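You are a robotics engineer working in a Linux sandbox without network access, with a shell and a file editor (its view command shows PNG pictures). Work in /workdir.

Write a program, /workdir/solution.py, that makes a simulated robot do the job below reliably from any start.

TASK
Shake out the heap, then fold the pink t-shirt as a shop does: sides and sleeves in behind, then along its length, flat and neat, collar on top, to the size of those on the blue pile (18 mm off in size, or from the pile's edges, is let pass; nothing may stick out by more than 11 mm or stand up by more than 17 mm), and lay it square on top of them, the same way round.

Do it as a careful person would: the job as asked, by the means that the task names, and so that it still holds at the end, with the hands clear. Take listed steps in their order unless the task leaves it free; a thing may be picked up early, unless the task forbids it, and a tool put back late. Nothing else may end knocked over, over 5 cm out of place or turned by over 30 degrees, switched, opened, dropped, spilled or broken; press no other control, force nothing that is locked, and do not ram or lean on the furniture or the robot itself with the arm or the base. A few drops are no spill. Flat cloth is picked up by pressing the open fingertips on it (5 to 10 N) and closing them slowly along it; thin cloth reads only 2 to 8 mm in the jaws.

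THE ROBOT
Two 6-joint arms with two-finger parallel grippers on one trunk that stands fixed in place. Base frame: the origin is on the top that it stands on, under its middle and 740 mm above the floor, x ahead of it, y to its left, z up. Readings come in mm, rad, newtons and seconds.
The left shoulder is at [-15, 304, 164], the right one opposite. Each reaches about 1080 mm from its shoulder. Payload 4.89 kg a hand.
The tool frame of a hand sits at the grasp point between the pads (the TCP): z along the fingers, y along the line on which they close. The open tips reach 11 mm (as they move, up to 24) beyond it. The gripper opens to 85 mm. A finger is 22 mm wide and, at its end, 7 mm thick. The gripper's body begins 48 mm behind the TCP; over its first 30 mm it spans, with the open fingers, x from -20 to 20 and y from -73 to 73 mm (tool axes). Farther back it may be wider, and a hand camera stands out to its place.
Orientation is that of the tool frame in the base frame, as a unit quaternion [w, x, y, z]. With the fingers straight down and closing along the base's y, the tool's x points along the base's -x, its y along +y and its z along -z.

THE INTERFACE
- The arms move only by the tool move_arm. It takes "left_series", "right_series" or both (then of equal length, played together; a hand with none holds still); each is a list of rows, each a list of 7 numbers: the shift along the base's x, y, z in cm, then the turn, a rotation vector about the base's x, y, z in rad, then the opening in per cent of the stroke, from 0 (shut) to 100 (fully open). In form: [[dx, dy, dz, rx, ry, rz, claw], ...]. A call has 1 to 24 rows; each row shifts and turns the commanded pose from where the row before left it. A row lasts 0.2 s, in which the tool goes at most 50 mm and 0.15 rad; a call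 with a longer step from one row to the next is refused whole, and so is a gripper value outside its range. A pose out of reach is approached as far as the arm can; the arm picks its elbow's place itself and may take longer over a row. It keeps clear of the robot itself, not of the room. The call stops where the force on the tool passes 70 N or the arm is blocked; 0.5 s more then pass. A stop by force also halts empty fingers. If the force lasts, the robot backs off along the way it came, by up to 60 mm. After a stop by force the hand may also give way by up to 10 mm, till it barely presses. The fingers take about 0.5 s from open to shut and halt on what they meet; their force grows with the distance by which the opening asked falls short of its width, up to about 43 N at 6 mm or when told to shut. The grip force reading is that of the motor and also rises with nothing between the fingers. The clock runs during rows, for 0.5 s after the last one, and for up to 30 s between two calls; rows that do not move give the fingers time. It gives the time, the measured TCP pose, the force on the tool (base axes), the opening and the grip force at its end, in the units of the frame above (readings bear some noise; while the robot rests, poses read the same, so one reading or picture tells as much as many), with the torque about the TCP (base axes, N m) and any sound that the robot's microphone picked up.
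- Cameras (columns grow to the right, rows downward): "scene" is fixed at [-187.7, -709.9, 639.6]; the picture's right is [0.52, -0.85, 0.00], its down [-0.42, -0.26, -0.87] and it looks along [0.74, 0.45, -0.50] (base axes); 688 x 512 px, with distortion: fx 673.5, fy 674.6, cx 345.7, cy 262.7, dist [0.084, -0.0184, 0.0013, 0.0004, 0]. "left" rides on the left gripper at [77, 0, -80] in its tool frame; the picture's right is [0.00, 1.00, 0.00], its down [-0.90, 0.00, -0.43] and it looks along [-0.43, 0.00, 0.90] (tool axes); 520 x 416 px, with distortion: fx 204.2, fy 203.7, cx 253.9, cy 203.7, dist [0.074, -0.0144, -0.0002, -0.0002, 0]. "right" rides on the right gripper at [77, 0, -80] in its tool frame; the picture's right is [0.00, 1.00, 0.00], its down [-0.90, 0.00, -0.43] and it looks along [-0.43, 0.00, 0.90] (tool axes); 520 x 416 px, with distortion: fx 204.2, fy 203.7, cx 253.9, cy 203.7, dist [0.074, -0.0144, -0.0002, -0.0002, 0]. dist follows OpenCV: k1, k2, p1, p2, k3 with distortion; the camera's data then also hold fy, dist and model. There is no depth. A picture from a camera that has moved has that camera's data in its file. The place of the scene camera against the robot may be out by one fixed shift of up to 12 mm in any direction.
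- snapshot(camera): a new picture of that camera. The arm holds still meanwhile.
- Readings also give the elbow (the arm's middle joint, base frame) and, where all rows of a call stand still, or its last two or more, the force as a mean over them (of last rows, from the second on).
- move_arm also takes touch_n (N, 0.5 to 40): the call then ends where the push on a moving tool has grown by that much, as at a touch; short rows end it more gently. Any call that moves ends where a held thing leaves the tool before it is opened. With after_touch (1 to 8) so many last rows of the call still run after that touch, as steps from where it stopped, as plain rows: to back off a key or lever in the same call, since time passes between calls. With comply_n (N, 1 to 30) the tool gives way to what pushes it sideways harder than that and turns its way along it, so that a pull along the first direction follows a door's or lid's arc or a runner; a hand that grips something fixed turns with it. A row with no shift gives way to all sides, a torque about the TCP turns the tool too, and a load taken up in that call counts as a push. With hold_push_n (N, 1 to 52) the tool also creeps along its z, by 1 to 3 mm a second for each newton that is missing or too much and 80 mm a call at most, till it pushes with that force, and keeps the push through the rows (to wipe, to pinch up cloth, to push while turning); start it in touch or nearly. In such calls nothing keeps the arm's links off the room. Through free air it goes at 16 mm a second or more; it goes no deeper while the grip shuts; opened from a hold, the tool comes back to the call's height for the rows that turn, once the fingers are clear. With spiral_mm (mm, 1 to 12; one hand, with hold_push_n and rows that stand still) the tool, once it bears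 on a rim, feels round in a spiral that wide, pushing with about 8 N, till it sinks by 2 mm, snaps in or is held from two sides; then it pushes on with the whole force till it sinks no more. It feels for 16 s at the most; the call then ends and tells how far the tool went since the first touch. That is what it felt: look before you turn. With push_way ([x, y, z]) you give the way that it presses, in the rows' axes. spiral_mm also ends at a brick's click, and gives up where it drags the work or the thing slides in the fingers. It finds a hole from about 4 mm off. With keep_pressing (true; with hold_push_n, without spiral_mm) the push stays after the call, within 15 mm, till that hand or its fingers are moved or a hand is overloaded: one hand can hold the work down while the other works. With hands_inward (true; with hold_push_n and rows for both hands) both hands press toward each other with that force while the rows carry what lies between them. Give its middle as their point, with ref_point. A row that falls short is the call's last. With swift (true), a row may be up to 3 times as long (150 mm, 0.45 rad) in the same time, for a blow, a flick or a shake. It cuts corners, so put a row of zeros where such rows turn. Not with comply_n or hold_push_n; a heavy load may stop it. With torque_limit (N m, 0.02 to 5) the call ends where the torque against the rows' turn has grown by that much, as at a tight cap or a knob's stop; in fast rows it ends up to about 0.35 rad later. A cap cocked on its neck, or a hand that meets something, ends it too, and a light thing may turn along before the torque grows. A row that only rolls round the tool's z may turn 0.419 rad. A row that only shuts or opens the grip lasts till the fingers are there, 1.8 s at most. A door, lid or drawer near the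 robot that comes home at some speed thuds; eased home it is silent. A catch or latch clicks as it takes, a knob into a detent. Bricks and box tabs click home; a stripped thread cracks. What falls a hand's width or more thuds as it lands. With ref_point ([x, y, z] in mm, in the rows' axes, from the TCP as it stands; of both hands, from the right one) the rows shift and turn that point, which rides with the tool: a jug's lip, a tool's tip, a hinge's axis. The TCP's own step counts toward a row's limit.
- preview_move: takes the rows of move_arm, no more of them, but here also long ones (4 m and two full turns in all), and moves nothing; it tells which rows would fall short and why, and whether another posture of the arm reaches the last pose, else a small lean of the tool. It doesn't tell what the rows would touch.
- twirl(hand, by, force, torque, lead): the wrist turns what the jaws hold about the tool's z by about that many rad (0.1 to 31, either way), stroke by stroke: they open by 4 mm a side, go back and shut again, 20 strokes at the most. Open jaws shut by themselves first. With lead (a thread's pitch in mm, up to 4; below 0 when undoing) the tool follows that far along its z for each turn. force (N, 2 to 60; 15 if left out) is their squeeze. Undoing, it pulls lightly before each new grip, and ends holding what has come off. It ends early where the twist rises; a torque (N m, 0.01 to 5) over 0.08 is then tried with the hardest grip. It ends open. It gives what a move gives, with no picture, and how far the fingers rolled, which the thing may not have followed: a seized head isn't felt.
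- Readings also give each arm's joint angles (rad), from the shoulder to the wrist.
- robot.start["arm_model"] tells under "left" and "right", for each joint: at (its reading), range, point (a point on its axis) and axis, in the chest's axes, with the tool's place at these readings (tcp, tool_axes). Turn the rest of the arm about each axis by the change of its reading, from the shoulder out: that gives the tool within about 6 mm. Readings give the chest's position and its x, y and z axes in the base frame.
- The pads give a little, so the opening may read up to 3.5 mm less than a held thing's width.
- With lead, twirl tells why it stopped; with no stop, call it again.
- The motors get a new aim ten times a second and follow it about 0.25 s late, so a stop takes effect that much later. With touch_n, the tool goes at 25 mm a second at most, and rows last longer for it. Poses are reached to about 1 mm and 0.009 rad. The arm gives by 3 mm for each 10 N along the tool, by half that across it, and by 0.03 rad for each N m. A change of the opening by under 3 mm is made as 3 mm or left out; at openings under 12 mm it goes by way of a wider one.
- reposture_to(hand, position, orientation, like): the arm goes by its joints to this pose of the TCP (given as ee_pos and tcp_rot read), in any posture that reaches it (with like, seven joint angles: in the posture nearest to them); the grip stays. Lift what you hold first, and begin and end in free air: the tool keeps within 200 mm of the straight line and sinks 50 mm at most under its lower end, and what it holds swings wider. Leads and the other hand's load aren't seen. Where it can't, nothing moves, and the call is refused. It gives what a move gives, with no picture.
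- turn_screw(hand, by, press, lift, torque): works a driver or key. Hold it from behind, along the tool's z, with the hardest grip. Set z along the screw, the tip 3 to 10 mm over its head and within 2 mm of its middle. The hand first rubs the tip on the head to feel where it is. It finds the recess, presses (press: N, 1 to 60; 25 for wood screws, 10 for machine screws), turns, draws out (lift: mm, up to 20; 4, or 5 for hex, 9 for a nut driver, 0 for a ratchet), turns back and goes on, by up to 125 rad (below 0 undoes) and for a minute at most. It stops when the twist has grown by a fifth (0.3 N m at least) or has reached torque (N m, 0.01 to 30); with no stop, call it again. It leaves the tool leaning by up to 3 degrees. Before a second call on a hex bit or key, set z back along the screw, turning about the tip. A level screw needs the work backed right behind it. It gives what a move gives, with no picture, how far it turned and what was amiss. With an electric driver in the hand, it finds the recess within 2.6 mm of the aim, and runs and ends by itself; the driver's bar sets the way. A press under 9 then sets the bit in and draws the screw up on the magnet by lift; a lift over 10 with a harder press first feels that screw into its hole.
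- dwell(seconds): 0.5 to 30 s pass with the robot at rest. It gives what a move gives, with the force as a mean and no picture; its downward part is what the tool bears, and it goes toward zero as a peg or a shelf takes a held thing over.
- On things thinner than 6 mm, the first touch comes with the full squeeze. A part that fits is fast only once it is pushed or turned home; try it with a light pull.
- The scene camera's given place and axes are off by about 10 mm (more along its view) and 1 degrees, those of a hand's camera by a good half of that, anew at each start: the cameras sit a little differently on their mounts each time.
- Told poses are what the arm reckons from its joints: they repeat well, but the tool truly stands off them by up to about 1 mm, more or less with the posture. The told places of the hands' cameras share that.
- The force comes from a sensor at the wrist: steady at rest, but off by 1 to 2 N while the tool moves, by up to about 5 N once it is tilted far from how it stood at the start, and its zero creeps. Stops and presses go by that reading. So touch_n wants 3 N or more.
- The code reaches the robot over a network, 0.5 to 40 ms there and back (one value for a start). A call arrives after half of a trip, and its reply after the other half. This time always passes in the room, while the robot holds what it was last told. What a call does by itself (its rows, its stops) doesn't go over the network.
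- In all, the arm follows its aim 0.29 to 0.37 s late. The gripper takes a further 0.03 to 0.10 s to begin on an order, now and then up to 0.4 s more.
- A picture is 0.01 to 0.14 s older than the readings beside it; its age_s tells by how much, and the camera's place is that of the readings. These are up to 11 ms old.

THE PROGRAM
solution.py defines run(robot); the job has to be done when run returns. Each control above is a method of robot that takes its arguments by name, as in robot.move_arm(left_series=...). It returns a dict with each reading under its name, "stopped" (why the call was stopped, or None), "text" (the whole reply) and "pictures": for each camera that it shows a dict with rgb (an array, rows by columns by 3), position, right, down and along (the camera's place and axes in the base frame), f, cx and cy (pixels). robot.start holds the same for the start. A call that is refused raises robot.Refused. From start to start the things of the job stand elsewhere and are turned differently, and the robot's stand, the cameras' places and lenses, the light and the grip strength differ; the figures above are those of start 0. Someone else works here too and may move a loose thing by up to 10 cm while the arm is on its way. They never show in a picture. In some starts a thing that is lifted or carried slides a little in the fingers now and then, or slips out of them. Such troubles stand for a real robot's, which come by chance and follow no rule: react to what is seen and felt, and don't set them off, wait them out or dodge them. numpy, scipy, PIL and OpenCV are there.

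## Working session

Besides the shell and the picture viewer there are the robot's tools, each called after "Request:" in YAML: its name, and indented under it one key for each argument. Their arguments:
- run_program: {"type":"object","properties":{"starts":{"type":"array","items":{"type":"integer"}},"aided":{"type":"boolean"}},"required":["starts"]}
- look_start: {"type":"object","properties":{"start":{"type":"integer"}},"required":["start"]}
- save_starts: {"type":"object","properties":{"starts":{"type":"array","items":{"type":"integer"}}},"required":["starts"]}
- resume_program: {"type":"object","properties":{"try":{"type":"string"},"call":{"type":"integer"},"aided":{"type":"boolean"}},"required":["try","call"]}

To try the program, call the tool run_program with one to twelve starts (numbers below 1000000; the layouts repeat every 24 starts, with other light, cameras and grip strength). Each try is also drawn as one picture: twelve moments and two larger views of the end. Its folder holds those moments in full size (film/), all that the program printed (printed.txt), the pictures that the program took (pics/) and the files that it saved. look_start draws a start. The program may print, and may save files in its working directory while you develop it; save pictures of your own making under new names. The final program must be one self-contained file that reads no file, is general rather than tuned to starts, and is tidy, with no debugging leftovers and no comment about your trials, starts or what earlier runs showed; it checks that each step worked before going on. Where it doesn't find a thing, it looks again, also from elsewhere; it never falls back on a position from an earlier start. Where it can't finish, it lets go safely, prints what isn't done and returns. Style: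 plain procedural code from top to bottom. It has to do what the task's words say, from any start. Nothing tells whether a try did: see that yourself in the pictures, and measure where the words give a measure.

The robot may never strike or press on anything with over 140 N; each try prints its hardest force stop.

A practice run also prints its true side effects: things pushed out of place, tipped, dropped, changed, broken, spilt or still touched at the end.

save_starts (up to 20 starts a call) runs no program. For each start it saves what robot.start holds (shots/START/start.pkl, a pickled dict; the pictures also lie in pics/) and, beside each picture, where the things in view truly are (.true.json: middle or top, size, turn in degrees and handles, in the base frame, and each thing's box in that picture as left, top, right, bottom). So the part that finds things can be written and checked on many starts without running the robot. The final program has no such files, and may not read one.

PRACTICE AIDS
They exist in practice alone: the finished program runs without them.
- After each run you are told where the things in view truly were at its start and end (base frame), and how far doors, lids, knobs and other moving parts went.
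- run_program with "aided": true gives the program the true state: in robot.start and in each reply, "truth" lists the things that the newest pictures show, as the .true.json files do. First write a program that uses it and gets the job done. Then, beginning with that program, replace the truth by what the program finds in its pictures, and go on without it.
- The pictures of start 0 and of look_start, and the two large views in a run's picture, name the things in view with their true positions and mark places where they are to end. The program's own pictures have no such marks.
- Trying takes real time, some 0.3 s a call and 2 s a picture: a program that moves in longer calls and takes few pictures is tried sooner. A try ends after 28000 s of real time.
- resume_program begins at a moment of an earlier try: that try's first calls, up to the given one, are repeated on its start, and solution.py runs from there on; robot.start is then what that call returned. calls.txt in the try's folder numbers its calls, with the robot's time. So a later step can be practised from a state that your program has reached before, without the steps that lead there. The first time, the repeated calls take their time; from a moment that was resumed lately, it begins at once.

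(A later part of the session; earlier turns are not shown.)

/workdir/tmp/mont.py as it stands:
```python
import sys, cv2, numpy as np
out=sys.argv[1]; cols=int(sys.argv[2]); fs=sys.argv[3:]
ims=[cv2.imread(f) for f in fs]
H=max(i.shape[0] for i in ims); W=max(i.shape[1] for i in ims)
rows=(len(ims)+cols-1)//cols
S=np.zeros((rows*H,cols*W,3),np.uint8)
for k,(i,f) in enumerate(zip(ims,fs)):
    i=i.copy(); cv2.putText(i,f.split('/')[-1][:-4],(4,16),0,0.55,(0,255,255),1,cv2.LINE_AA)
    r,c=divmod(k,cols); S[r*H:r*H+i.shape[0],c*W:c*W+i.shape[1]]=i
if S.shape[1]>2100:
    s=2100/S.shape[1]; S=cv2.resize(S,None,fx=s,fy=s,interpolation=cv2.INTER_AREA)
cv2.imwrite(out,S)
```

Request:
run_program:
  starts: [1,2,3,9,16,22,23,6,7,14,17,0]
  aided: true

```text
start 1: the program ran to its end; ended at 267 s after 158 calls; force stops 0; side effects: shirt is still touched; picture: runs/050_start1/film.png
truly, at the start (base frame, mm): pink t-shirt middle [393.0, -245.0, 35.0], its own corners (two of the hem, then the upper outer ends) [[313.0, -244.0, 2.0], [388.0, -223.0, 1.0], [414.0, -343.0, 1.0], [330.0, -175.0, 3.0]], the middle of its top edge [488.0, -294.0, 2.0], 17% lying open
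truly, at the end (base frame, mm): pink t-shirt middle [200.0, 225.0, 51.0], its own corners (two of the hem, then the upper outer ends) [[322.0, 246.0, 46.0], [275.0, 77.0, 40.0], [268.0, 191.0, 47.0], [221.0, 160.0, 47.0]], the middle of its top edge [326.0, 229.0, 45.0], 30% lying open; folded blue t-shirt middle [205.0, 219.0, 31.0], turned -105.0 degrees; folded blue t-shirt middle [215.0, 218.0, 10.0], turned -108.0 degrees
9 pile (array([204.4, 219.4]), array([ 1. , -0.3]), np.float64(1.0), array([ 0.1,  0. , -0. , -0. ], dtype=float32))
50 UNDONE shaking out the shirt
127 fit 0.77 collar side 0.98
137.3 ["stopped in row 10 (right hand): the force on the tool changed by as much as was asked; the commanded pose now lies on the row's line, as far along as "]
137 span 453.5
146 fit 0.82 collar side 0.97
146   bow 2 corner [-12.3 294.3] sleeve [347.1 382.1] collar [475.7 113.6]
   truly front False
148   neckband 0.035
   top 26.0
164 strip [497.3 204.9] [-100.5 -102.4 -102.1 -101.5 -100.6  -99.1  -99.9 -102.4 -100.5] [196.5 197.9 199.1 200.5 201.1 201.5 199.9 201.4 196.6]
167 hem tilt 0
194 pile (array([204.1, 218.9]), array([ 1. , -0.3]), np.float64(1.0), array([ 0.1, -0. ,  0. , -0. ], dtype=float32))
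   top 45.0
194 packet [246.3 206.7] 0.91
194 pats 9
212 pile (array([204.3, 218.7]), array([ 1. , -0.3]), np.float64(1.0), array([ 0.1, -0. , -0. , -0. ], dtype=float32))
   top 35.0
212 packet [248.7 205. ] 0.92
226 lay leans 0.7000000000000001
232.0 ["stopped in row 9 (left hand): the arm was blocked (arm near the robot's body); the commanded pose is now the measured one"]
   top 83.0
239 result low [ -5.4 -13.5] high [ 6.3 21.6] size [248.2 250.2] angle 4.1 out 16.0 blue 0 band -0.015
239 pats 11
246.7 ['stopped in row 5 (right hand): the held thing left the tool; the commanded pose is now the measured one']
   top 83.0
258 result low [ -6.5 -15.9] high [ 7.4 18.8] size [250.4 248.8] angle 4.6 out 16.7 blue 0 band -0.016
262 UNDONE laying it square and neat on the pile
Not done: laying it square and neat on the pile failed.

start 2: the program crashed; ended at 24 s after 18 calls; force stops 0; side effects: shirt is still touched; picture: runs/050_start2/film.png
truly, at the start (base frame, mm): pink t-shirt middle [400.0, -235.0, 35.0], its own corners (two of the hem, then the upper outer ends) [[319.0, -240.0, 2.0], [392.0, -213.0, 1.0], [428.0, -331.0, 1.0], [331.0, -170.0, 3.0]], the middle of its top edge [498.0, -275.0, 2.0], 17% lying open; folded blue t-shirt middle [196.0, 188.0, 31.0], turned -110.0 degrees; folded blue t-shirt middle [206.0, 190.0, 10.0], turned -112.0 degrees
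truly, at the end (base frame, mm): pink t-shirt middle [402.0, -180.0, 119.0], its own corners (two of the hem, then the upper outer ends) [[372.0, -172.0, 49.0], [405.0, -163.0, 137.0], [408.0, -255.0, 65.0], [327.0, -123.0, 1.0]], the middle of its top edge [437.0, -197.0, 28.0], 12% lying open
9 pile (array([193.7, 187.1]), array([ 0.9, -0.4]), np.float64(1.0), array([ 0.1,  0. , -0. , -0. ], dtype=float32))
Traceback (most recent call last):
  File "solution.py", line 9, in run
    job.run(robot)
    ~~~~~~~^^^^^^^
  File "/workdir/job.py", line 545, in run
    corner, flat, spot = find_corner(spot), None, None
                         ~~~~~~~~~~~^^^^^^
  File "/workdir/job.py", line 112, in find_corner
    return closing and draw_line("right", closing["right"], length)
                       ~~~~~~~~~^^^^^^^^^^^^^^^^^^^^^^^^^^^^^^^^^^^
  File "/workdir/job.py", line 78, in draw_line
    move(80, **{hand: closing + [to([*place(hand)[:2], 120]), high],
    ~~~~^^^^^^^^^^^^^^^^^^^^^^^^^^^^^^^^^^^^^^^^^^^^^^^^^^^^^^^^^^^^
  File "/workdir/core.py", line 142, in move
    reply = state["reply"] = state["robot"].move_arm(**series, **options, swift=bool(swift))
                             ~~~~~~~~~~~~~~~~~~~~~~~^^^^^^^^^^^^^^^^^^^^^^^^^^^^^^^^^^^^^^^^
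Refused: the controller broke the call off; the robot may have moved

start 3: the program ran to its end; ended at 259 s after 109 calls; force stops 0; side effects: none; picture: runs/050_start3/film.png
truly, at the start (base frame, mm): pink t-shirt middle [364.0, -376.0, 35.0], its own corners (two of the hem, then the upper outer ends) [[287.0, -352.0, 2.0], [365.0, -353.0, 1.0], [355.0, -476.0, 1.0], [324.0, -290.0, 3.0]], the middle of its top edge [441.0, -450.0, 2.0], 17% lying open
truly, at the end (base frame, mm): pink t-shirt middle [326.0, -153.0, 4.0], its own corners (two of the hem, then the upper outer ends) [[544.0, 65.0, 11.0], [563.0, -262.0, 2.0], [248.0, -419.0, 8.0], [193.0, 32.0, 1.0]], the middle of its top edge [121.0, -178.0, 2.0], 92% lying open; folded blue t-shirt middle [122.0, 183.0, 31.0], turned -92.0 degrees; folded blue t-shirt middle [131.0, 185.0, 10.0], turned -94.0 degrees
9 pile (array([124. , 181.8]), array([ 1., -0.]), np.float64(1.0), array([ 0.1, -0. , -0. , -0. ], dtype=float32))
84 fit 0.82 collar side -0.64
84 UNDONE shaking out the shirt
93 UNDONE shaking out the shirt
173 fit 0.54 collar side -0.99
173 UNDONE shaking out the shirt
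254 fit 0.52 collar side -0.99
254 UNDONE shaking out the shirt
Not done: shaking out the shirt failed.

start 9: the program ran to its end; ended at 277 s after 154 calls; force stops 0; side effects: none; picture: runs/050_start9/film.png
truly, at the start (base frame, mm): pink t-shirt middle [299.0, -353.0, 35.0], its own corners (two of the hem, then the upper outer ends) [[220.0, -335.0, 2.0], [298.0, -330.0, 1.0], [297.0, -453.0, 1.0], [252.0, -271.0, 3.0]], the middle of its top edge [380.0, -421.0, 2.0], 18% lying open
truly, at the end (base frame, mm): pink t-shirt middle [83.0, 193.0, 51.0], its own corners (two of the hem, then the upper outer ends) [[187.0, 291.0, 49.0], [200.0, 163.0, 50.0], [109.0, 260.0, 56.0], [124.0, 135.0, 51.0]], the middle of its top edge [205.0, 221.0, 43.0], 27% lying open; folded blue t-shirt middle [98.0, 199.0, 31.0], turned -77.0 degrees; folded blue t-shirt middle [108.0, 211.0, 10.0], turned -80.0 degrees
 out of reach, approached as far as the arm can: row 2 (row 2: the arm would meet the other arm; short by 14.0 mm and 0.017 rad)', 'right hand out of reach, approached as far as the arm can: row 2 (row 2: the arm would meet the other arm; short by 14.0 mm and 0.017 rad)', 'the right wrist leant on something, up to 50 N', 'hardest press of base, trunk or arm so far: 34 N', 'stopped in row 3 (right hand): the arm was blocked (hand on the other arm); the commanded pose is now the measured one']
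215.6 ['the left forearm leant on something, up to 11 N', 'hardest press of base, trunk or arm so far: 34 N']
217.7 ['hardest press of base, trunk or arm so far: 34 N']
220.6 ['hardest press of base, trunk or arm so far: 34 N']
221 pile (array([ 97. , 198.5]), array([1. , 0.2]), np.float64(0.96), array([ 0.1, -0. , -0. , -0. ], dtype=float32))
   top 31.0
221 packet [249.4 197.1] 0.92
223.6 ['hardest press of base, trunk or arm so far: 34 N']
224.8 ['hardest press of base, trunk or arm so far: 34 N']
225.9 ['hardest press of base, trunk or arm so far: 34 N']
233.2 ['hardest press of base, trunk or arm so far: 34 N']
235.4 ['hardest press of base, trunk or arm so far: 34 N']
238.9 ['hardest press of base, trunk or arm so far: 34 N']
239 lay leans 0.25
242.1 ['hardest press of base, trunk or arm so far: 34 N']
246.0 ['hardest press of base, trunk or arm so far: 34 N']
249.9 ['hardest press of base, trunk or arm so far: 34 N']
251.9 ['hardest press of base, trunk or arm so far: 34 N']
   top 73.0
252 result low [-6.8 -2.9] high [ 6.4 -2.6] size [255.8 215.7] angle -0.8 out 7.5 blue 0 band 0.042
252 pats 12
257.8 ['hardest press of base, trunk or arm so far: 34 N']
259.2 ['hardest press of base, trunk or arm so far: 34 N', 'stopped in row 5 (right hand): the held thing left the tool; the commanded pose is now the measured one']
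264.7 ['hardest press of base, trunk or arm so far: 34 N']
270.0 ['hardest press of base, trunk or arm so far: 34 N']
271.4 ['hardest press of base, trunk or arm so far: 34 N']
   top 70.0
271 result low [-9.2 -4. ] high [ 2.5 -1.1] size [254.6 218.1] angle -1.0 out 8.6 blue 0 band 0.04
271 UNDONE None
Done.
272.6 ['hardest press of base, trunk or arm so far: 34 N']
   side -112 [ -97.  -99. -100. -101. -103. -106. -111. -112. -107.] ends [-131.3  111.2]
274.1 ['hardest press of base, trunk or arm so far: 34 N']
   side 112 [ 95.  95.  98.  99. 100. 105. 105. 107. 106.] ends [-127.   115.8]
276.9 ['hardest press of base, trunk or arm so far: 34 N']

start 16: the program ran to its end; ended at 235 s after 131 calls; force stops 0; side effects: none; picture: runs/050_start16/film.png
truly, at the start (base frame, mm): pink t-shirt middle [261.0, -343.0, 35.0], its own corners (two of the hem, then the upper outer ends) [[185.0, -317.0, 2.0], [263.0, -320.0, 1.0], [249.0, -443.0, 1.0], [224.0, -257.0, 3.0]], the middle of its top edge [335.0, -420.0, 2.0], 17% lying open
truly, at the end (base frame, mm): pink t-shirt middle [64.0, 204.0, 52.0], its own corners (two of the hem, then the upper outer ends) [[166.0, 283.0, 47.0], [189.0, 178.0, 43.0], [83.0, 273.0, 58.0], [101.0, 167.0, 51.0]], the middle of its top edge [187.0, 225.0, 43.0], 28% lying open; folded blue t-shirt middle [73.0, 204.0, 31.0], turned -81.0 degrees; folded blue t-shirt middle [85.0, 216.0, 10.0], turned -83.0 degrees
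9 pile (array([ 76.4, 204.3]), array([1. , 0.1]), np.float64(0.99), array([ 0.1,  0. ,  0. , -0. ], dtype=float32))
78 fit 0.94 collar side 0.94
90.0 ["stopped in row 10 (right hand): the force on the tool changed by as much as was asked; the commanded pose now lies on the row's line, as far along as "]
90 span 457.1
99 fit 0.94 collar side 0.98
99   bow 2 corner [-10.8 273.9] sleeve [330.9 374.3] collar [476.2 105.5]
   truly front True
101   neckband 0.224
116 span 460.0
125 fit 0.78 collar side 0.97
125   bow 2 corner [-19.  260.2] sleeve [340.7 355.1] collar [472.9  94.9]
   truly front False
127   neckband 0.041
   top 29.0
146 strip [495.6 204. ] [ -99.8 -100.1  -98.1  -97.3  -99.1 -100.1 -101.  -102.  -102. ] [184.9 191.1 192.5 194.6 198.4 200.9 201.8 202.5 202.5]
149 hem tilt 0
180 pile (array([ 72.2, 203.4]), array([1. , 0.2]), np.float64(0.87), array([ 0.1, -0. ,  0. ,  0. ], dtype=float32))
   top 40.0
180 packet [243.5 207.7] 0.93
199 lay leans 0.55
   top 76.0
213 result low [-2.6 -2. ] high [7.2 3.3] size [254.1 218.4] angle -2.4 out 3.3 blue 0 band 0.058
213 pats 12
227.6 ["right hand out of reach, approached as far as the arm can: row 15 (row 15: the arm would meet the robot's body; short by 6.0 mm and 0.017 rad)"]
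   top 72.0
229 result low [-2.  -4.8] high [6.5 5.5] size [251.9 224.9] angle -0.6 out 6.6 blue 0 band 0.039
229 UNDONE None
Done.
   side -112 [ -99. -101. -101. -102. -106. -109. -113. -114. -109.] ends [-123.9  118.2]
   side 112 [101. 104. 106. 107. 108. 110. 109. 108. 106.] ends [-120.1  121.1]

start 22: the program ran to its end; ended at 260 s after 110 calls; force stops 0; side effects: none; picture: runs/050_start22/film.png
truly, at the start (base frame, mm): pink t-shirt middle [318.0, -286.0, 35.0], its own corners (two of the hem, then the upper outer ends) [[238.0, -272.0, 2.0], [316.0, -263.0, 1.0], [323.0, -386.0, 1.0], [266.0, -206.0, 3.0]], the middle of its top edge [404.0, -348.0, 2.0], 17% lying open
truly, at the end (base frame, mm): pink t-shirt middle [272.0, -120.0, 8.0], its own corners (two of the hem, then the upper outer ends) [[212.0, -414.0, 2.0], [178.0, -178.0, 1.0], [504.0, -14.0, 6.0], [197.0, -24.0, 1.0]], the middle of its top edge [257.0, 75.0, 2.0], 57% lying open; folded blue t-shirt middle [96.0, 204.0, 31.0], turned -87.0 degrees; folded blue t-shirt middle [105.0, 210.0, 10.0], turned -90.0 degrees
9 pile (array([ 96.8, 202.3]), array([1., 0.]), np.float64(1.0), array([ 0.1, -0. , -0. ,  0. ], dtype=float32))
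82 fit 0.91 collar side 0.94
92.1 ["stopped in row 10 (right hand): the force on the tool changed by as much as was asked; the commanded pose now lies on the row's line, as far along as "]
92 span 452.8
101 fit 0.75 collar side 0.97
101   bow 2 corner [-25.6 270.3] sleeve [324.  364.1] collar [473.1 105. ]
   truly front True
103   neckband 0.234
118 span 460.0
127 fit 0.72 collar side 0.97
127   bow 1 corner [-11.2 264.7] sleeve [326.7 340.1] collar [474.   95.3]
   truly front False
129   neckband 0.044
   top 34.0
142 strip [491.3 194. ] [-96.7 -95.6 -92.5 -90.6 -91.4 -91.8 -94.1 -95.  -97. ] [189.1 192.2 188.4 187.6 188.3 188.3 187.9 187.9 188.3]
145 hem tilt 0
166.2 ['right hand out of reach, approached as far as the arm can: row 11 (row 11: the arm would meet the other arm; short by 25.0 mm and 0.07 rad)']
170 UNDONE folding it along its length
255 fit 0.58 collar side 0.9
255 UNDONE shaking out the shirt
Not done: shaking out the shirt failed.

start 23: the program crashed; ended at 38 s after 24 calls; force stops 0; side effects: shirt is still touched; picture: runs/050_start23/film.png
truly, at the start (base frame, mm): pink t-shirt middle [326.0, -318.0, 35.0], its own corners (two of the hem, then the upper outer ends) [[247.0, -331.0, 2.0], [317.0, -297.0, 1.0], [364.0, -411.0, 1.0], [251.0, -260.0, 3.0]], the middle of its top edge [428.0, -349.0, 2.0], 17% lying open
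truly, at the end (base frame, mm): pink t-shirt middle [396.0, -252.0, 26.0], its own corners (two of the hem, then the upper outer ends) [[358.0, -207.0, 13.0], [398.0, -240.0, 32.0], [398.0, -188.0, 1.0], [322.0, -133.0, 6.0]], the middle of its top edge [476.0, -183.0, 7.0], 19% lying open; folded blue t-shirt middle [116.0, 202.0, 31.0], turned -95.0 degrees; folded blue t-shirt middle [125.0, 201.0, 10.0], turned -97.0 degrees
9 pile (array([115.5, 199.7]), array([ 1. , -0.1]), np.float64(1.0), array([ 0.1,  0. , -0. , -0. ], dtype=float32))
Traceback (most recent call last):
  File "solution.py", line 9, in run
    job.run(robot)
    ~~~~~~~^^^^^^^
  File "/workdir/job.py", line 546, in run
    if corner is not None and shake_out(corner):
                              ~~~~~~~~~^^^^^^^^
  File "/workdir/job.py", line 124, in shake_out
    end = closing and draw_line("left", closing["left"], 560)
                      ~~~~~~~~~^^^^^^^^^^^^^^^^^^^^^^^^^^^^^^
  File "/workdir/job.py", line 78, in draw_line
    move(80, **{hand: closing + [to([*place(hand)[:2], 120]), high],
    ~~~~^^^^^^^^^^^^^^^^^^^^^^^^^^^^^^^^^^^^^^^^^^^^^^^^^^^^^^^^^^^^
  File "/workdir/core.py", line 142, in move
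    reply = state["reply"] = state["robot"].move_arm(**series, **options, swift=bool(swift))
                             ~~~~~~~~~~~~~~~~~~~~~~~^^^^^^^^^^^^^^^^^^^^^^^^^^^^^^^^^^^^^^^^
Refused: the controller broke the call off; the robot may have moved

start 6: the program ran to its end; ended at 253 s after 134 calls; force stops 0; side effects: none; picture: runs/050_start6/film.png
truly, at the start (base frame, mm): pink t-shirt middle [405.0, -296.0, 35.0], its own corners (two of the hem, then the upper outer ends) [[330.0, -324.0, 2.0], [392.0, -277.0, 1.0], [460.0, -380.0, 1.0], [320.0, -254.0, 3.0]], the middle of its top edge [511.0, -307.0, 2.0], 17% lying open
truly, at the end (base frame, mm): pink t-shirt middle [211.0, 203.0, 52.0], its own corners (two of the hem, then the upper outer ends) [[277.0, 309.0, 49.0], [337.0, 208.0, 43.0], [219.0, 273.0, 55.0], [269.0, 177.0, 51.0]], the middle of its top edge [319.0, 271.0, 40.0], 28% lying open; folded blue t-shirt middle [219.0, 204.0, 31.0], turned -61.0 degrees; folded blue t-shirt middle [225.0, 212.0, 10.0], turned -63.0 degrees
9 pile (array([216.5, 202.9]), array([0.9, 0.5]), np.float64(1.0), array([ 0.1,  0. , -0. ,  0. ], dtype=float32))
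79 fit 0.82 collar side 0.98
94.0 ["stopped in row 10 (right hand): the force on the tool changed by as much as was asked; the commanded pose now lies on the row's line, as far along as "]
94 span 456.2
103 fit 0.92 collar side 0.98
103   bow 2 corner [-14.4 278.2] sleeve [344.5 376.4] collar [473.4 104.5]
   truly front True
105   neckband 0.163
121.0 ["stopped in row 10 (right hand): the force on the tool changed by as much as was asked; the commanded pose now lies on the row's line, as far along as "]
121 span 459.20000000000005
130 fit 0.82 collar side 0.97
130   bow 1 corner [-15.3 269.4] sleeve [342.7 362.9] collar [471.9  95.6]
   truly front False
132   neckband 0.05
   top 26.0
147 strip [494.7 200.4] [ -97.4  -97.9  -97.4  -99.  -100.1 -100.1  -99.2 -100.2  -98.8] [191.7 194.6 195.5 198.5 199.9 200.  197.5 198.  197.1]
151 hem tilt -0.08
180 pile (array([217.1, 202.8]), array([0.9, 0.5]), np.float64(1.0), array([0.1, 0. , 0. , 0. ], dtype=float32))
   top 34.0
180 packet [242.5 206.3] 0.94
180 pats 9
198 pile (array([217.1, 203. ]), array([0.9, 0.5]), np.float64(1.0), array([0.1, 0. , 0. , 0. ], dtype=float32))
   top 30.0
198 packet [243.6 206.2] 0.93
213 lay leans 0.0
   top 77.0
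226 result low [1.2 2. ] high [10.7 -0.2] size [252.7 212.5] angle 1.1 out 5.1 blue 0 band 0.027
226 pats 12
233.1 ['stopped in row 5 (right hand): the held thing left the tool; the commanded pose is now the measured one']
240.2 ['stopped in row 5 (right hand): the held thing left the tool; the commanded pose is now the measured one']
   top 74.0
246 result low [-3.4  0.3] high [9.9 1. ] size [256.2 215.5] angle 1.1 out 6.5 blue 0 band 0.039
246 UNDONE None
Done.
   side -112 [-101. -100. -100. -102. -103. -105. -106. -106. -100.] ends [-121.   120.1]
   side 112 [ 95.  94.  97. 102. 103. 104. 104. 105. 104.] ends [-123.   124.3]

start 7: the program crashed; ended at 40 s after 24 calls; force stops 0; side effects: shirt is still touched; picture: runs/050_start7/film.png
truly, at the start (base frame, mm): pink t-shirt middle [367.0, -318.0, 35.0], its own corners (two of the hem, then the upper outer ends) [[286.0, -323.0, 2.0], [360.0, -296.0, 1.0], [394.0, -414.0, 1.0], [298.0, -252.0, 3.0]], the middle of its top edge [465.0, -359.0, 2.0], 17% lying open; folded blue t-shirt middle [201.0, 205.0, 31.0], turned -101.0 degrees
truly, at the end (base frame, mm): pink t-shirt middle [467.0, -264.0, 25.0], its own corners (two of the hem, then the upper outer ends) [[415.0, -215.0, 6.0], [464.0, -243.0, 2.0], [489.0, -288.0, 1.0], [396.0, -88.0, 21.0]], the middle of its top edge [569.0, -239.0, 14.0], 22% lying open; folded blue t-shirt middle [201.0, 205.0, 31.0], turned -101.0 degrees; folded blue t-shirt middle [211.0, 201.0, 10.0], turned -104.0 degrees
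8 pile (array([199.5, 204. ]), array([ 1. , -0.2]), np.float64(1.0), array([ 0.1, -0. , -0. , -0. ], dtype=float32))
Traceback (most recent call last):
  File "solution.py", line 9, in run
    job.run(robot)
    ~~~~~~~^^^^^^^
  File "/workdir/job.py", line 546, in run
    if corner is not None and shake_out(corner):
                              ~~~~~~~~~^^^^^^^^
  File "/workdir/job.py", line 124, in shake_out
    end = closing and draw_line("left", closing["left"], 560)
                      ~~~~~~~~~^^^^^^^^^^^^^^^^^^^^^^^^^^^^^^
  File "/workdir/job.py", line 78, in draw_line
    move(80, **{hand: closing + [to([*place(hand)[:2], 120]), high],
    ~~~~^^^^^^^^^^^^^^^^^^^^^^^^^^^^^^^^^^^^^^^^^^^^^^^^^^^^^^^^^^^^
  File "/workdir/core.py", line 142, in move
    reply = state["reply"] = state["robot"].move_arm(**series, **options, swift=bool(swift))
                             ~~~~~~~~~~~~~~~~~~~~~~~^^^^^^^^^^^^^^^^^^^^^^^^^^^^^^^^^^^^^^^^
Refused: the controller broke the call off; the robot may have moved

start 14: the program ran to its end; ended at 393 s after 185 calls; force stops 0; side effects: none; picture: runs/050_start14/film.png
truly, at the start (base frame, mm): pink t-shirt middle [416.0, -316.0, 35.0], its own corners (two of the hem, then the upper outer ends) [[335.0, -315.0, 2.0], [410.0, -294.0, 1.0], [436.0, -414.0, 1.0], [352.0, -246.0, 3.0]], the middle of its top edge [510.0, -365.0, 2.0], 17% lying open; folded blue t-shirt middle [212.0, 79.0, 31.0], turned -80.0 degrees; folded blue t-shirt middle [223.0, 92.0, 10.0], turned -82.0 degrees
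truly, at the end (base frame, mm): pink t-shirt middle [240.0, -141.0, 14.0], its own corners (two of the hem, then the upper outer ends) [[272.0, -22.0, 6.0], [199.0, -24.0, 7.0], [304.0, -124.0, 10.0], [180.0, -135.0, 10.0]], the middle of its top edge [241.0, -29.0, 2.0], 23% lying open; folded blue t-shirt middle [210.0, 82.0, 31.0], turned -78.0 degrees; folded blue t-shirt middle [223.0, 93.0, 10.0], turned -82.0 degrees
eckband 0.041
   top 29.0
315 strip [489.1 197.8] [-91.4 -92.6 -93.8 -96.3 -98.1 -98.9 -96.8 -97.  -97.1] [181.  185.5 190.3 194.2 196.6 197.5 194.8 193.4 195.3]
317 hem tilt -0.24
348 pile (array([210.5,  80.6]), array([1. , 0.2]), np.float64(1.0), array([ 0.1,  0. , -0. ,  0. ], dtype=float32))
   top 44.0
348 packet [248.3 202.4] 0.93
348 pats 9
356.2 ['stopped in row 4 (right hand): the held thing left the tool; the commanded pose is now the measured one']
367 pile (array([210.2,  80.6]), array([1. , 0.2]), np.float64(1.0), array([ 0.1,  0. , -0. ,  0. ], dtype=float32))
   top 59.0
367 packet [240.3 202. ] 0.89
369.6 ['left hand out of reach, approached as far as the arm can: row 7 (row 7: the arm would meet the other arm; short by 23.0 mm and 0.244 rad)']
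370.5 ['left hand out of reach, approached as far as the arm can: row 1 (row 1: the arm would meet the other arm; short by 26.0 mm and 0.14 rad)']
371.4 ['left hand out of reach, approached as far as the arm can: row 1 (row 1: the arm would meet the other arm; short by 16.0 mm and 0.07 rad)']
376 pile (array([210.5,  80.8]), array([1. , 0.2]), np.float64(1.0), array([ 0.1, -0. ,  0. ,  0. ], dtype=float32))
   top 59.0
376 packet [240.3 201.7] 0.89
378.0 ['left hand out of reach, approached as far as the arm can: row 7 (row 7: the arm would meet the other arm; short by 23.0 mm and 0.244 rad)']
378.9 ['left hand out of reach, approached as far as the arm can: row 1 (row 1: the arm would meet the other arm; short by 26.0 mm and 0.14 rad)']
379.8 ['left hand out of reach, approached as far as the arm can: row 1 (row 1: the arm would meet the other arm; short by 18.0 mm and 0.087 rad)']
384 pile (array([209.8,  80.9]), array([1. , 0.2]), np.float64(1.0), array([0.1, 0. , 0. , 0. ], dtype=float32))
   top 59.0
384 packet [240.3 202.4] 0.89
386.3 ['left hand out of reach, approached as far as the arm can: row 7 (row 7: the arm would meet the other arm; short by 17.0 mm and 0.192 rad)']
387.2 ['left hand out of reach, approached as far as the arm can: row 1 (row 1: the arm would meet the other arm; short by 33.0 mm and 0.175 rad)']
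388.1 ['left hand out of reach, approached as far as the arm can: row 1 (row 1: the arm would meet the other arm; short by 15.0 mm and 0.07 rad)']
390 UNDONE picking up the folded shirt
Not done: picking up the folded shirt failed.
392.8 ['right hand out of reach, approached as far as the arm can: row 1 (row 1: the arm would meet the other arm; short by 30.0 mm and 0.262 rad)']

start 17: the program ran to its end; ended at 234 s after 123 calls; force stops 0; side effects: none; picture: runs/050_start17/film.png
truly, at the start (base frame, mm): pink t-shirt middle [336.0, -295.0, 35.0], its own corners (two of the hem, then the upper outer ends) [[256.0, -287.0, 2.0], [333.0, -272.0, 1.0], [349.0, -394.0, 1.0], [279.0, -220.0, 3.0]], the middle of its top edge [427.0, -351.0, 2.0], 17% lying open
truly, at the end (base frame, mm): pink t-shirt middle [147.0, 202.0, 52.0], its own corners (two of the hem, then the upper outer ends) [[231.0, 295.0, 45.0], [267.0, 191.0, 53.0], [177.0, 271.0, 55.0], [199.0, 165.0, 51.0]], the middle of its top edge [264.0, 251.0, 43.0], 29% lying open; folded blue t-shirt middle [159.0, 204.0, 31.0], turned -69.0 degrees; folded blue t-shirt middle [167.0, 215.0, 10.0], turned -72.0 degrees
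8 pile (array([157.7, 203.1]), array([0.9, 0.3]), np.float64(1.0), array([ 0.1,  0. , -0. , -0. ], dtype=float32))
83 fit 0.86 collar side 0.97
98.3 ["stopped in row 10 (right hand): the force on the tool changed by as much as was asked; the commanded pose now lies on the row's line, as far along as "]
98 span 457.0
107 fit 0.82 collar side 0.98
107   bow 1 corner [-19.2 270.1] sleeve [342.6 372.9] collar [473.9 105.7]
   truly front True
109   neckband 0.221
125 span 460.0
134 fit 0.82 collar side 0.98
134   bow 2 corner [-18.5 265.2] sleeve [340.2 364.5] collar [472.   98.7]
   truly front False
135   neckband 0.044
   top 27.0
151 strip [498.  203.3] [ -96.   -98.5 -100.1 -101.6 -100.7 -100.8 -100.4 -100.6 -101.6] [190.2 196.  199.4 202.3 201.9 199.9 196.5 193.6 198.9]
155 hem tilt 0
182 pile (array([158. , 202.1]), array([0.9, 0.3]), np.float64(1.0), array([ 0.1,  0. , -0. , -0. ], dtype=float32))
   top 42.0
182 packet [243.6 208.2] 0.93
195 lay leans 0.30000000000000004
   top 78.0
209 result low [-3.8 -1.7] high [3.1 1.2] size [250.8 217.9] angle -0.0 out 4.8 blue 0 band 0.037
209 pats 12
215.8 ['stopped in row 5 (right hand): the held thing left the tool; the commanded pose is now the measured one']
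   top 72.0
227 result low [-6.1 -3.5] high [2.6 4.2] size [252.6 222.8] angle -1.3 out 5.4 blue 0 band 0.038
227 UNDONE None
Done.
   side -112 [ -97.  -98. -101. -103. -107. -110. -112. -111. -100.] ends [-128.3  112.9]
   side 112 [104. 105. 105. 105. 108. 108. 108. 110. 109.] ends [-126.9  120. ]

start 0: the program crashed; ended at 42 s after 24 calls; force stops 0; side effects: shirt is still touched; picture: runs/050_start0/film.png
truly, at the start (base frame, mm): pink t-shirt middle [429.0, -371.0, 35.0], its own corners (two of the hem, then the upper outer ends) [[349.0, -359.0, 2.0], [426.0, -348.0, 1.0], [435.0, -471.0, 1.0], [376.0, -292.0, 3.0]], the middle of its top edge [516.0, -432.0, 2.0], 17% lying open
truly, at the end (base frame, mm): pink t-shirt middle [473.0, -242.0, 37.0], its own corners (two of the hem, then the upper outer ends) [[413.0, -196.0, 8.0], [478.0, -257.0, 14.0], [492.0, -248.0, 1.0], [434.0, -75.0, 158.0]], the middle of its top edge [517.0, -176.0, 8.0], 20% lying open; folded blue t-shirt middle [201.0, 184.0, 31.0], turned -77.0 degrees; folded blue t-shirt middle [211.0, 197.0, 10.0], turned -80.0 degrees
9 pile (array([199.4, 180.9]), array([1. , 0.2]), np.float64(1.0), array([ 0.1,  0. , -0. , -0. ], dtype=float32))
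Traceback (most recent call last):
  File "solution.py", line 9, in run
    job.run(robot)
    ~~~~~~~^^^^^^^
  File "/workdir/job.py", line 546, in run
    if corner is not None and shake_out(corner):
                              ~~~~~~~~~^^^^^^^^
  File "/workdir/job.py", line 124, in shake_out
    end = closing and draw_line("left", closing["left"], 560)
                      ~~~~~~~~~^^^^^^^^^^^^^^^^^^^^^^^^^^^^^^
  File "/workdir/job.py", line 78, in draw_line
    move(80, **{hand: closing + [to([*place(hand)[:2], 120]), high],
    ~~~~^^^^^^^^^^^^^^^^^^^^^^^^^^^^^^^^^^^^^^^^^^^^^^^^^^^^^^^^^^^^
  File "/workdir/core.py", line 142, in move
    reply = state["reply"] = state["robot"].move_arm(**series, **options, swift=bool(swift))
                             ~~~~~~~~~~~~~~~~~~~~~~~^^^^^^^^^^^^^^^^^^^^^^^^^^^^^^^^^^^^^^^^
Refused: the controller broke the call off; the robot may have moved
```

```bash
cd /workdir; fs=""; for s in 1 9 16 6 17; do fs="$fs $(ls runs/050_start$s/c*packet.png | tail -1) $(ls runs/050_start$s/c*result.png) $(ls runs/050_start$s/c*side.png | tail -1)"; done; python3 tmp/mont.py tmp/m.png 4 $fs; grep -v hardest runs/050_start9/printed.txt | cut -c1-330 | head -30; cut -c1-250 runs/050_start14/printed.txt | head -32
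```

```text
9 pile (array([ 96.7, 198.4]), array([1. , 0.2]), np.float64(0.94), array([ 0.1, -0. , -0. , -0. ], dtype=float32))
81 fit 0.82 collar side 0.96
92 span 460.0
101 fit 0.95 collar side 0.98
101   bow 2 corner [-16.5 276.9] sleeve [338.7 373.3] collar [476.5 105.4]
   truly front True
102   neckband 0.275
118.8 ["stopped in row 10 (right hand): the force on the tool changed by as much as was asked; the commanded pose now lies on the row's line, as far along as "]
119 span 453.9
128 fit 0.78 collar side 0.98
128   bow 2 corner [-21.4 268.4] sleeve [327.5 357.2] collar [472.7 100.7]
   truly front False
130   neckband 0.053
   top 22.0
146 strip [496.5 197.8] [-97.8 -98.9 -96.8 -96.4 -96.1 -95.7 -97.8 -98.2 -98.9] [185.  190.9 191.6 192.7 194.8 194.6 195.7 195.6 194.7]
149 hem tilt 0
181 pile (array([ 96.5, 197.6]), array([1. , 0.2]), np.float64(0.96), array([ 0.1, -0. , -0. , -0. ], dtype=float32))
   top 36.0
181 packet [249.3 200.4] 0.93
181 pats 9
188.7 ['stopped in row 5 (right hand): the held thing left the tool; the commanded pose is now the measured one']
200 pile (array([ 96.8, 198.5]), array([1. , 0.2]), np.float64(0.96), array([ 0.1, -0. , -0. ,  0. ], dtype=float32))
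   top 33.0
200 packet [252.4 197. ] 0.93
203.8 ['left hand out of reach, approached as far as the arm can: row 2 (row 2: the arm would meet the other arm; short by 33.0 mm and 0.035 rad)', 'right hand out of reach, approached as far as the arm can: row 2 (row 2: the arm would meet the other arm; short by 25.0 mm and 0.035 rad)']
210 pile (array([ 96.7, 198.4]), array([1. , 0.2]), np.float64(0.96), array([ 0.1, -0. , -0. , -0. ], dtype=float32))
   top 32.0
210 packet [251.  196.9] 0.93
221 pile (array([ 97. , 198.5]), array([1. , 0.2]), np.float64(0.96), array([ 0.1, -0. , -0. , -0. ], dtype=float32))
   top 31.0
9 pile (array([211.9,  77.8]), array([1. , 0.2]), np.float64(1.0), array([ 0.1,  0. , -0. , -0. ], dtype=float32))
83 fit 0.91 collar side 0.96
93.3 ["stopped in row 10 (right hand): the force on the tool changed by as much as was asked; the commanded pose now lies on the row's line, as far along as "]
93 span 451.4
103 fit 0.95 collar side 0.98
103   bow 2 corner [-20.3 279.2] sleeve [340.1 379.4] collar [461.5 111.8]
   truly front True
105   neckband 0.234
120.2 ["stopped in row 10 (right hand): the force on the tool changed by as much as was asked; the commanded pose now lies on the row's line, as far along as "]
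120 span 458.8
130 fit 0.91 collar side 0.97
130   bow 1 corner [-12.  273.9] sleeve [346.  367.5] collar [473.5 103.5]
   truly front False
132   neckband 0.046
   top 29.0
147 strip [499.5 201.1] [ -98.8  -97.   -96.9  -97.6  -98.4 -100.  -100.2 -100.4 -100. ] [188.8 189.  191.4 194.6 197.1 200.4 199.2 199.2 199.9]
150 hem tilt -0.24
160 UNDONE folding it along its length
246 fit 0.75 collar side 0.97
262 span 460.0
272 fit 0.86 collar side 0.98
272   bow 1 corner [-20.  275.7] sleeve [336.8 374.1] collar [470.6 109.8]
   truly front True
274   neckband 0.225
289 span 460.0
298 fit 0.82 collar side 0.97
298   bow 2 corner [-14.3 270.3] sleeve [348.6 360.9] collar [470.4 101.9]
   truly front False
300   neckband 0.041
   top 29.0
315 strip [489.1 197.8] [-91.4 -92.6 -93.8 -96.3 -98.1 -98.9 -96.8 -97.  -97.1] [181.  185.5 190.3 194.2 196.6 197.5 194.8 193.4 195.3]
317 hem tilt -0.24
```

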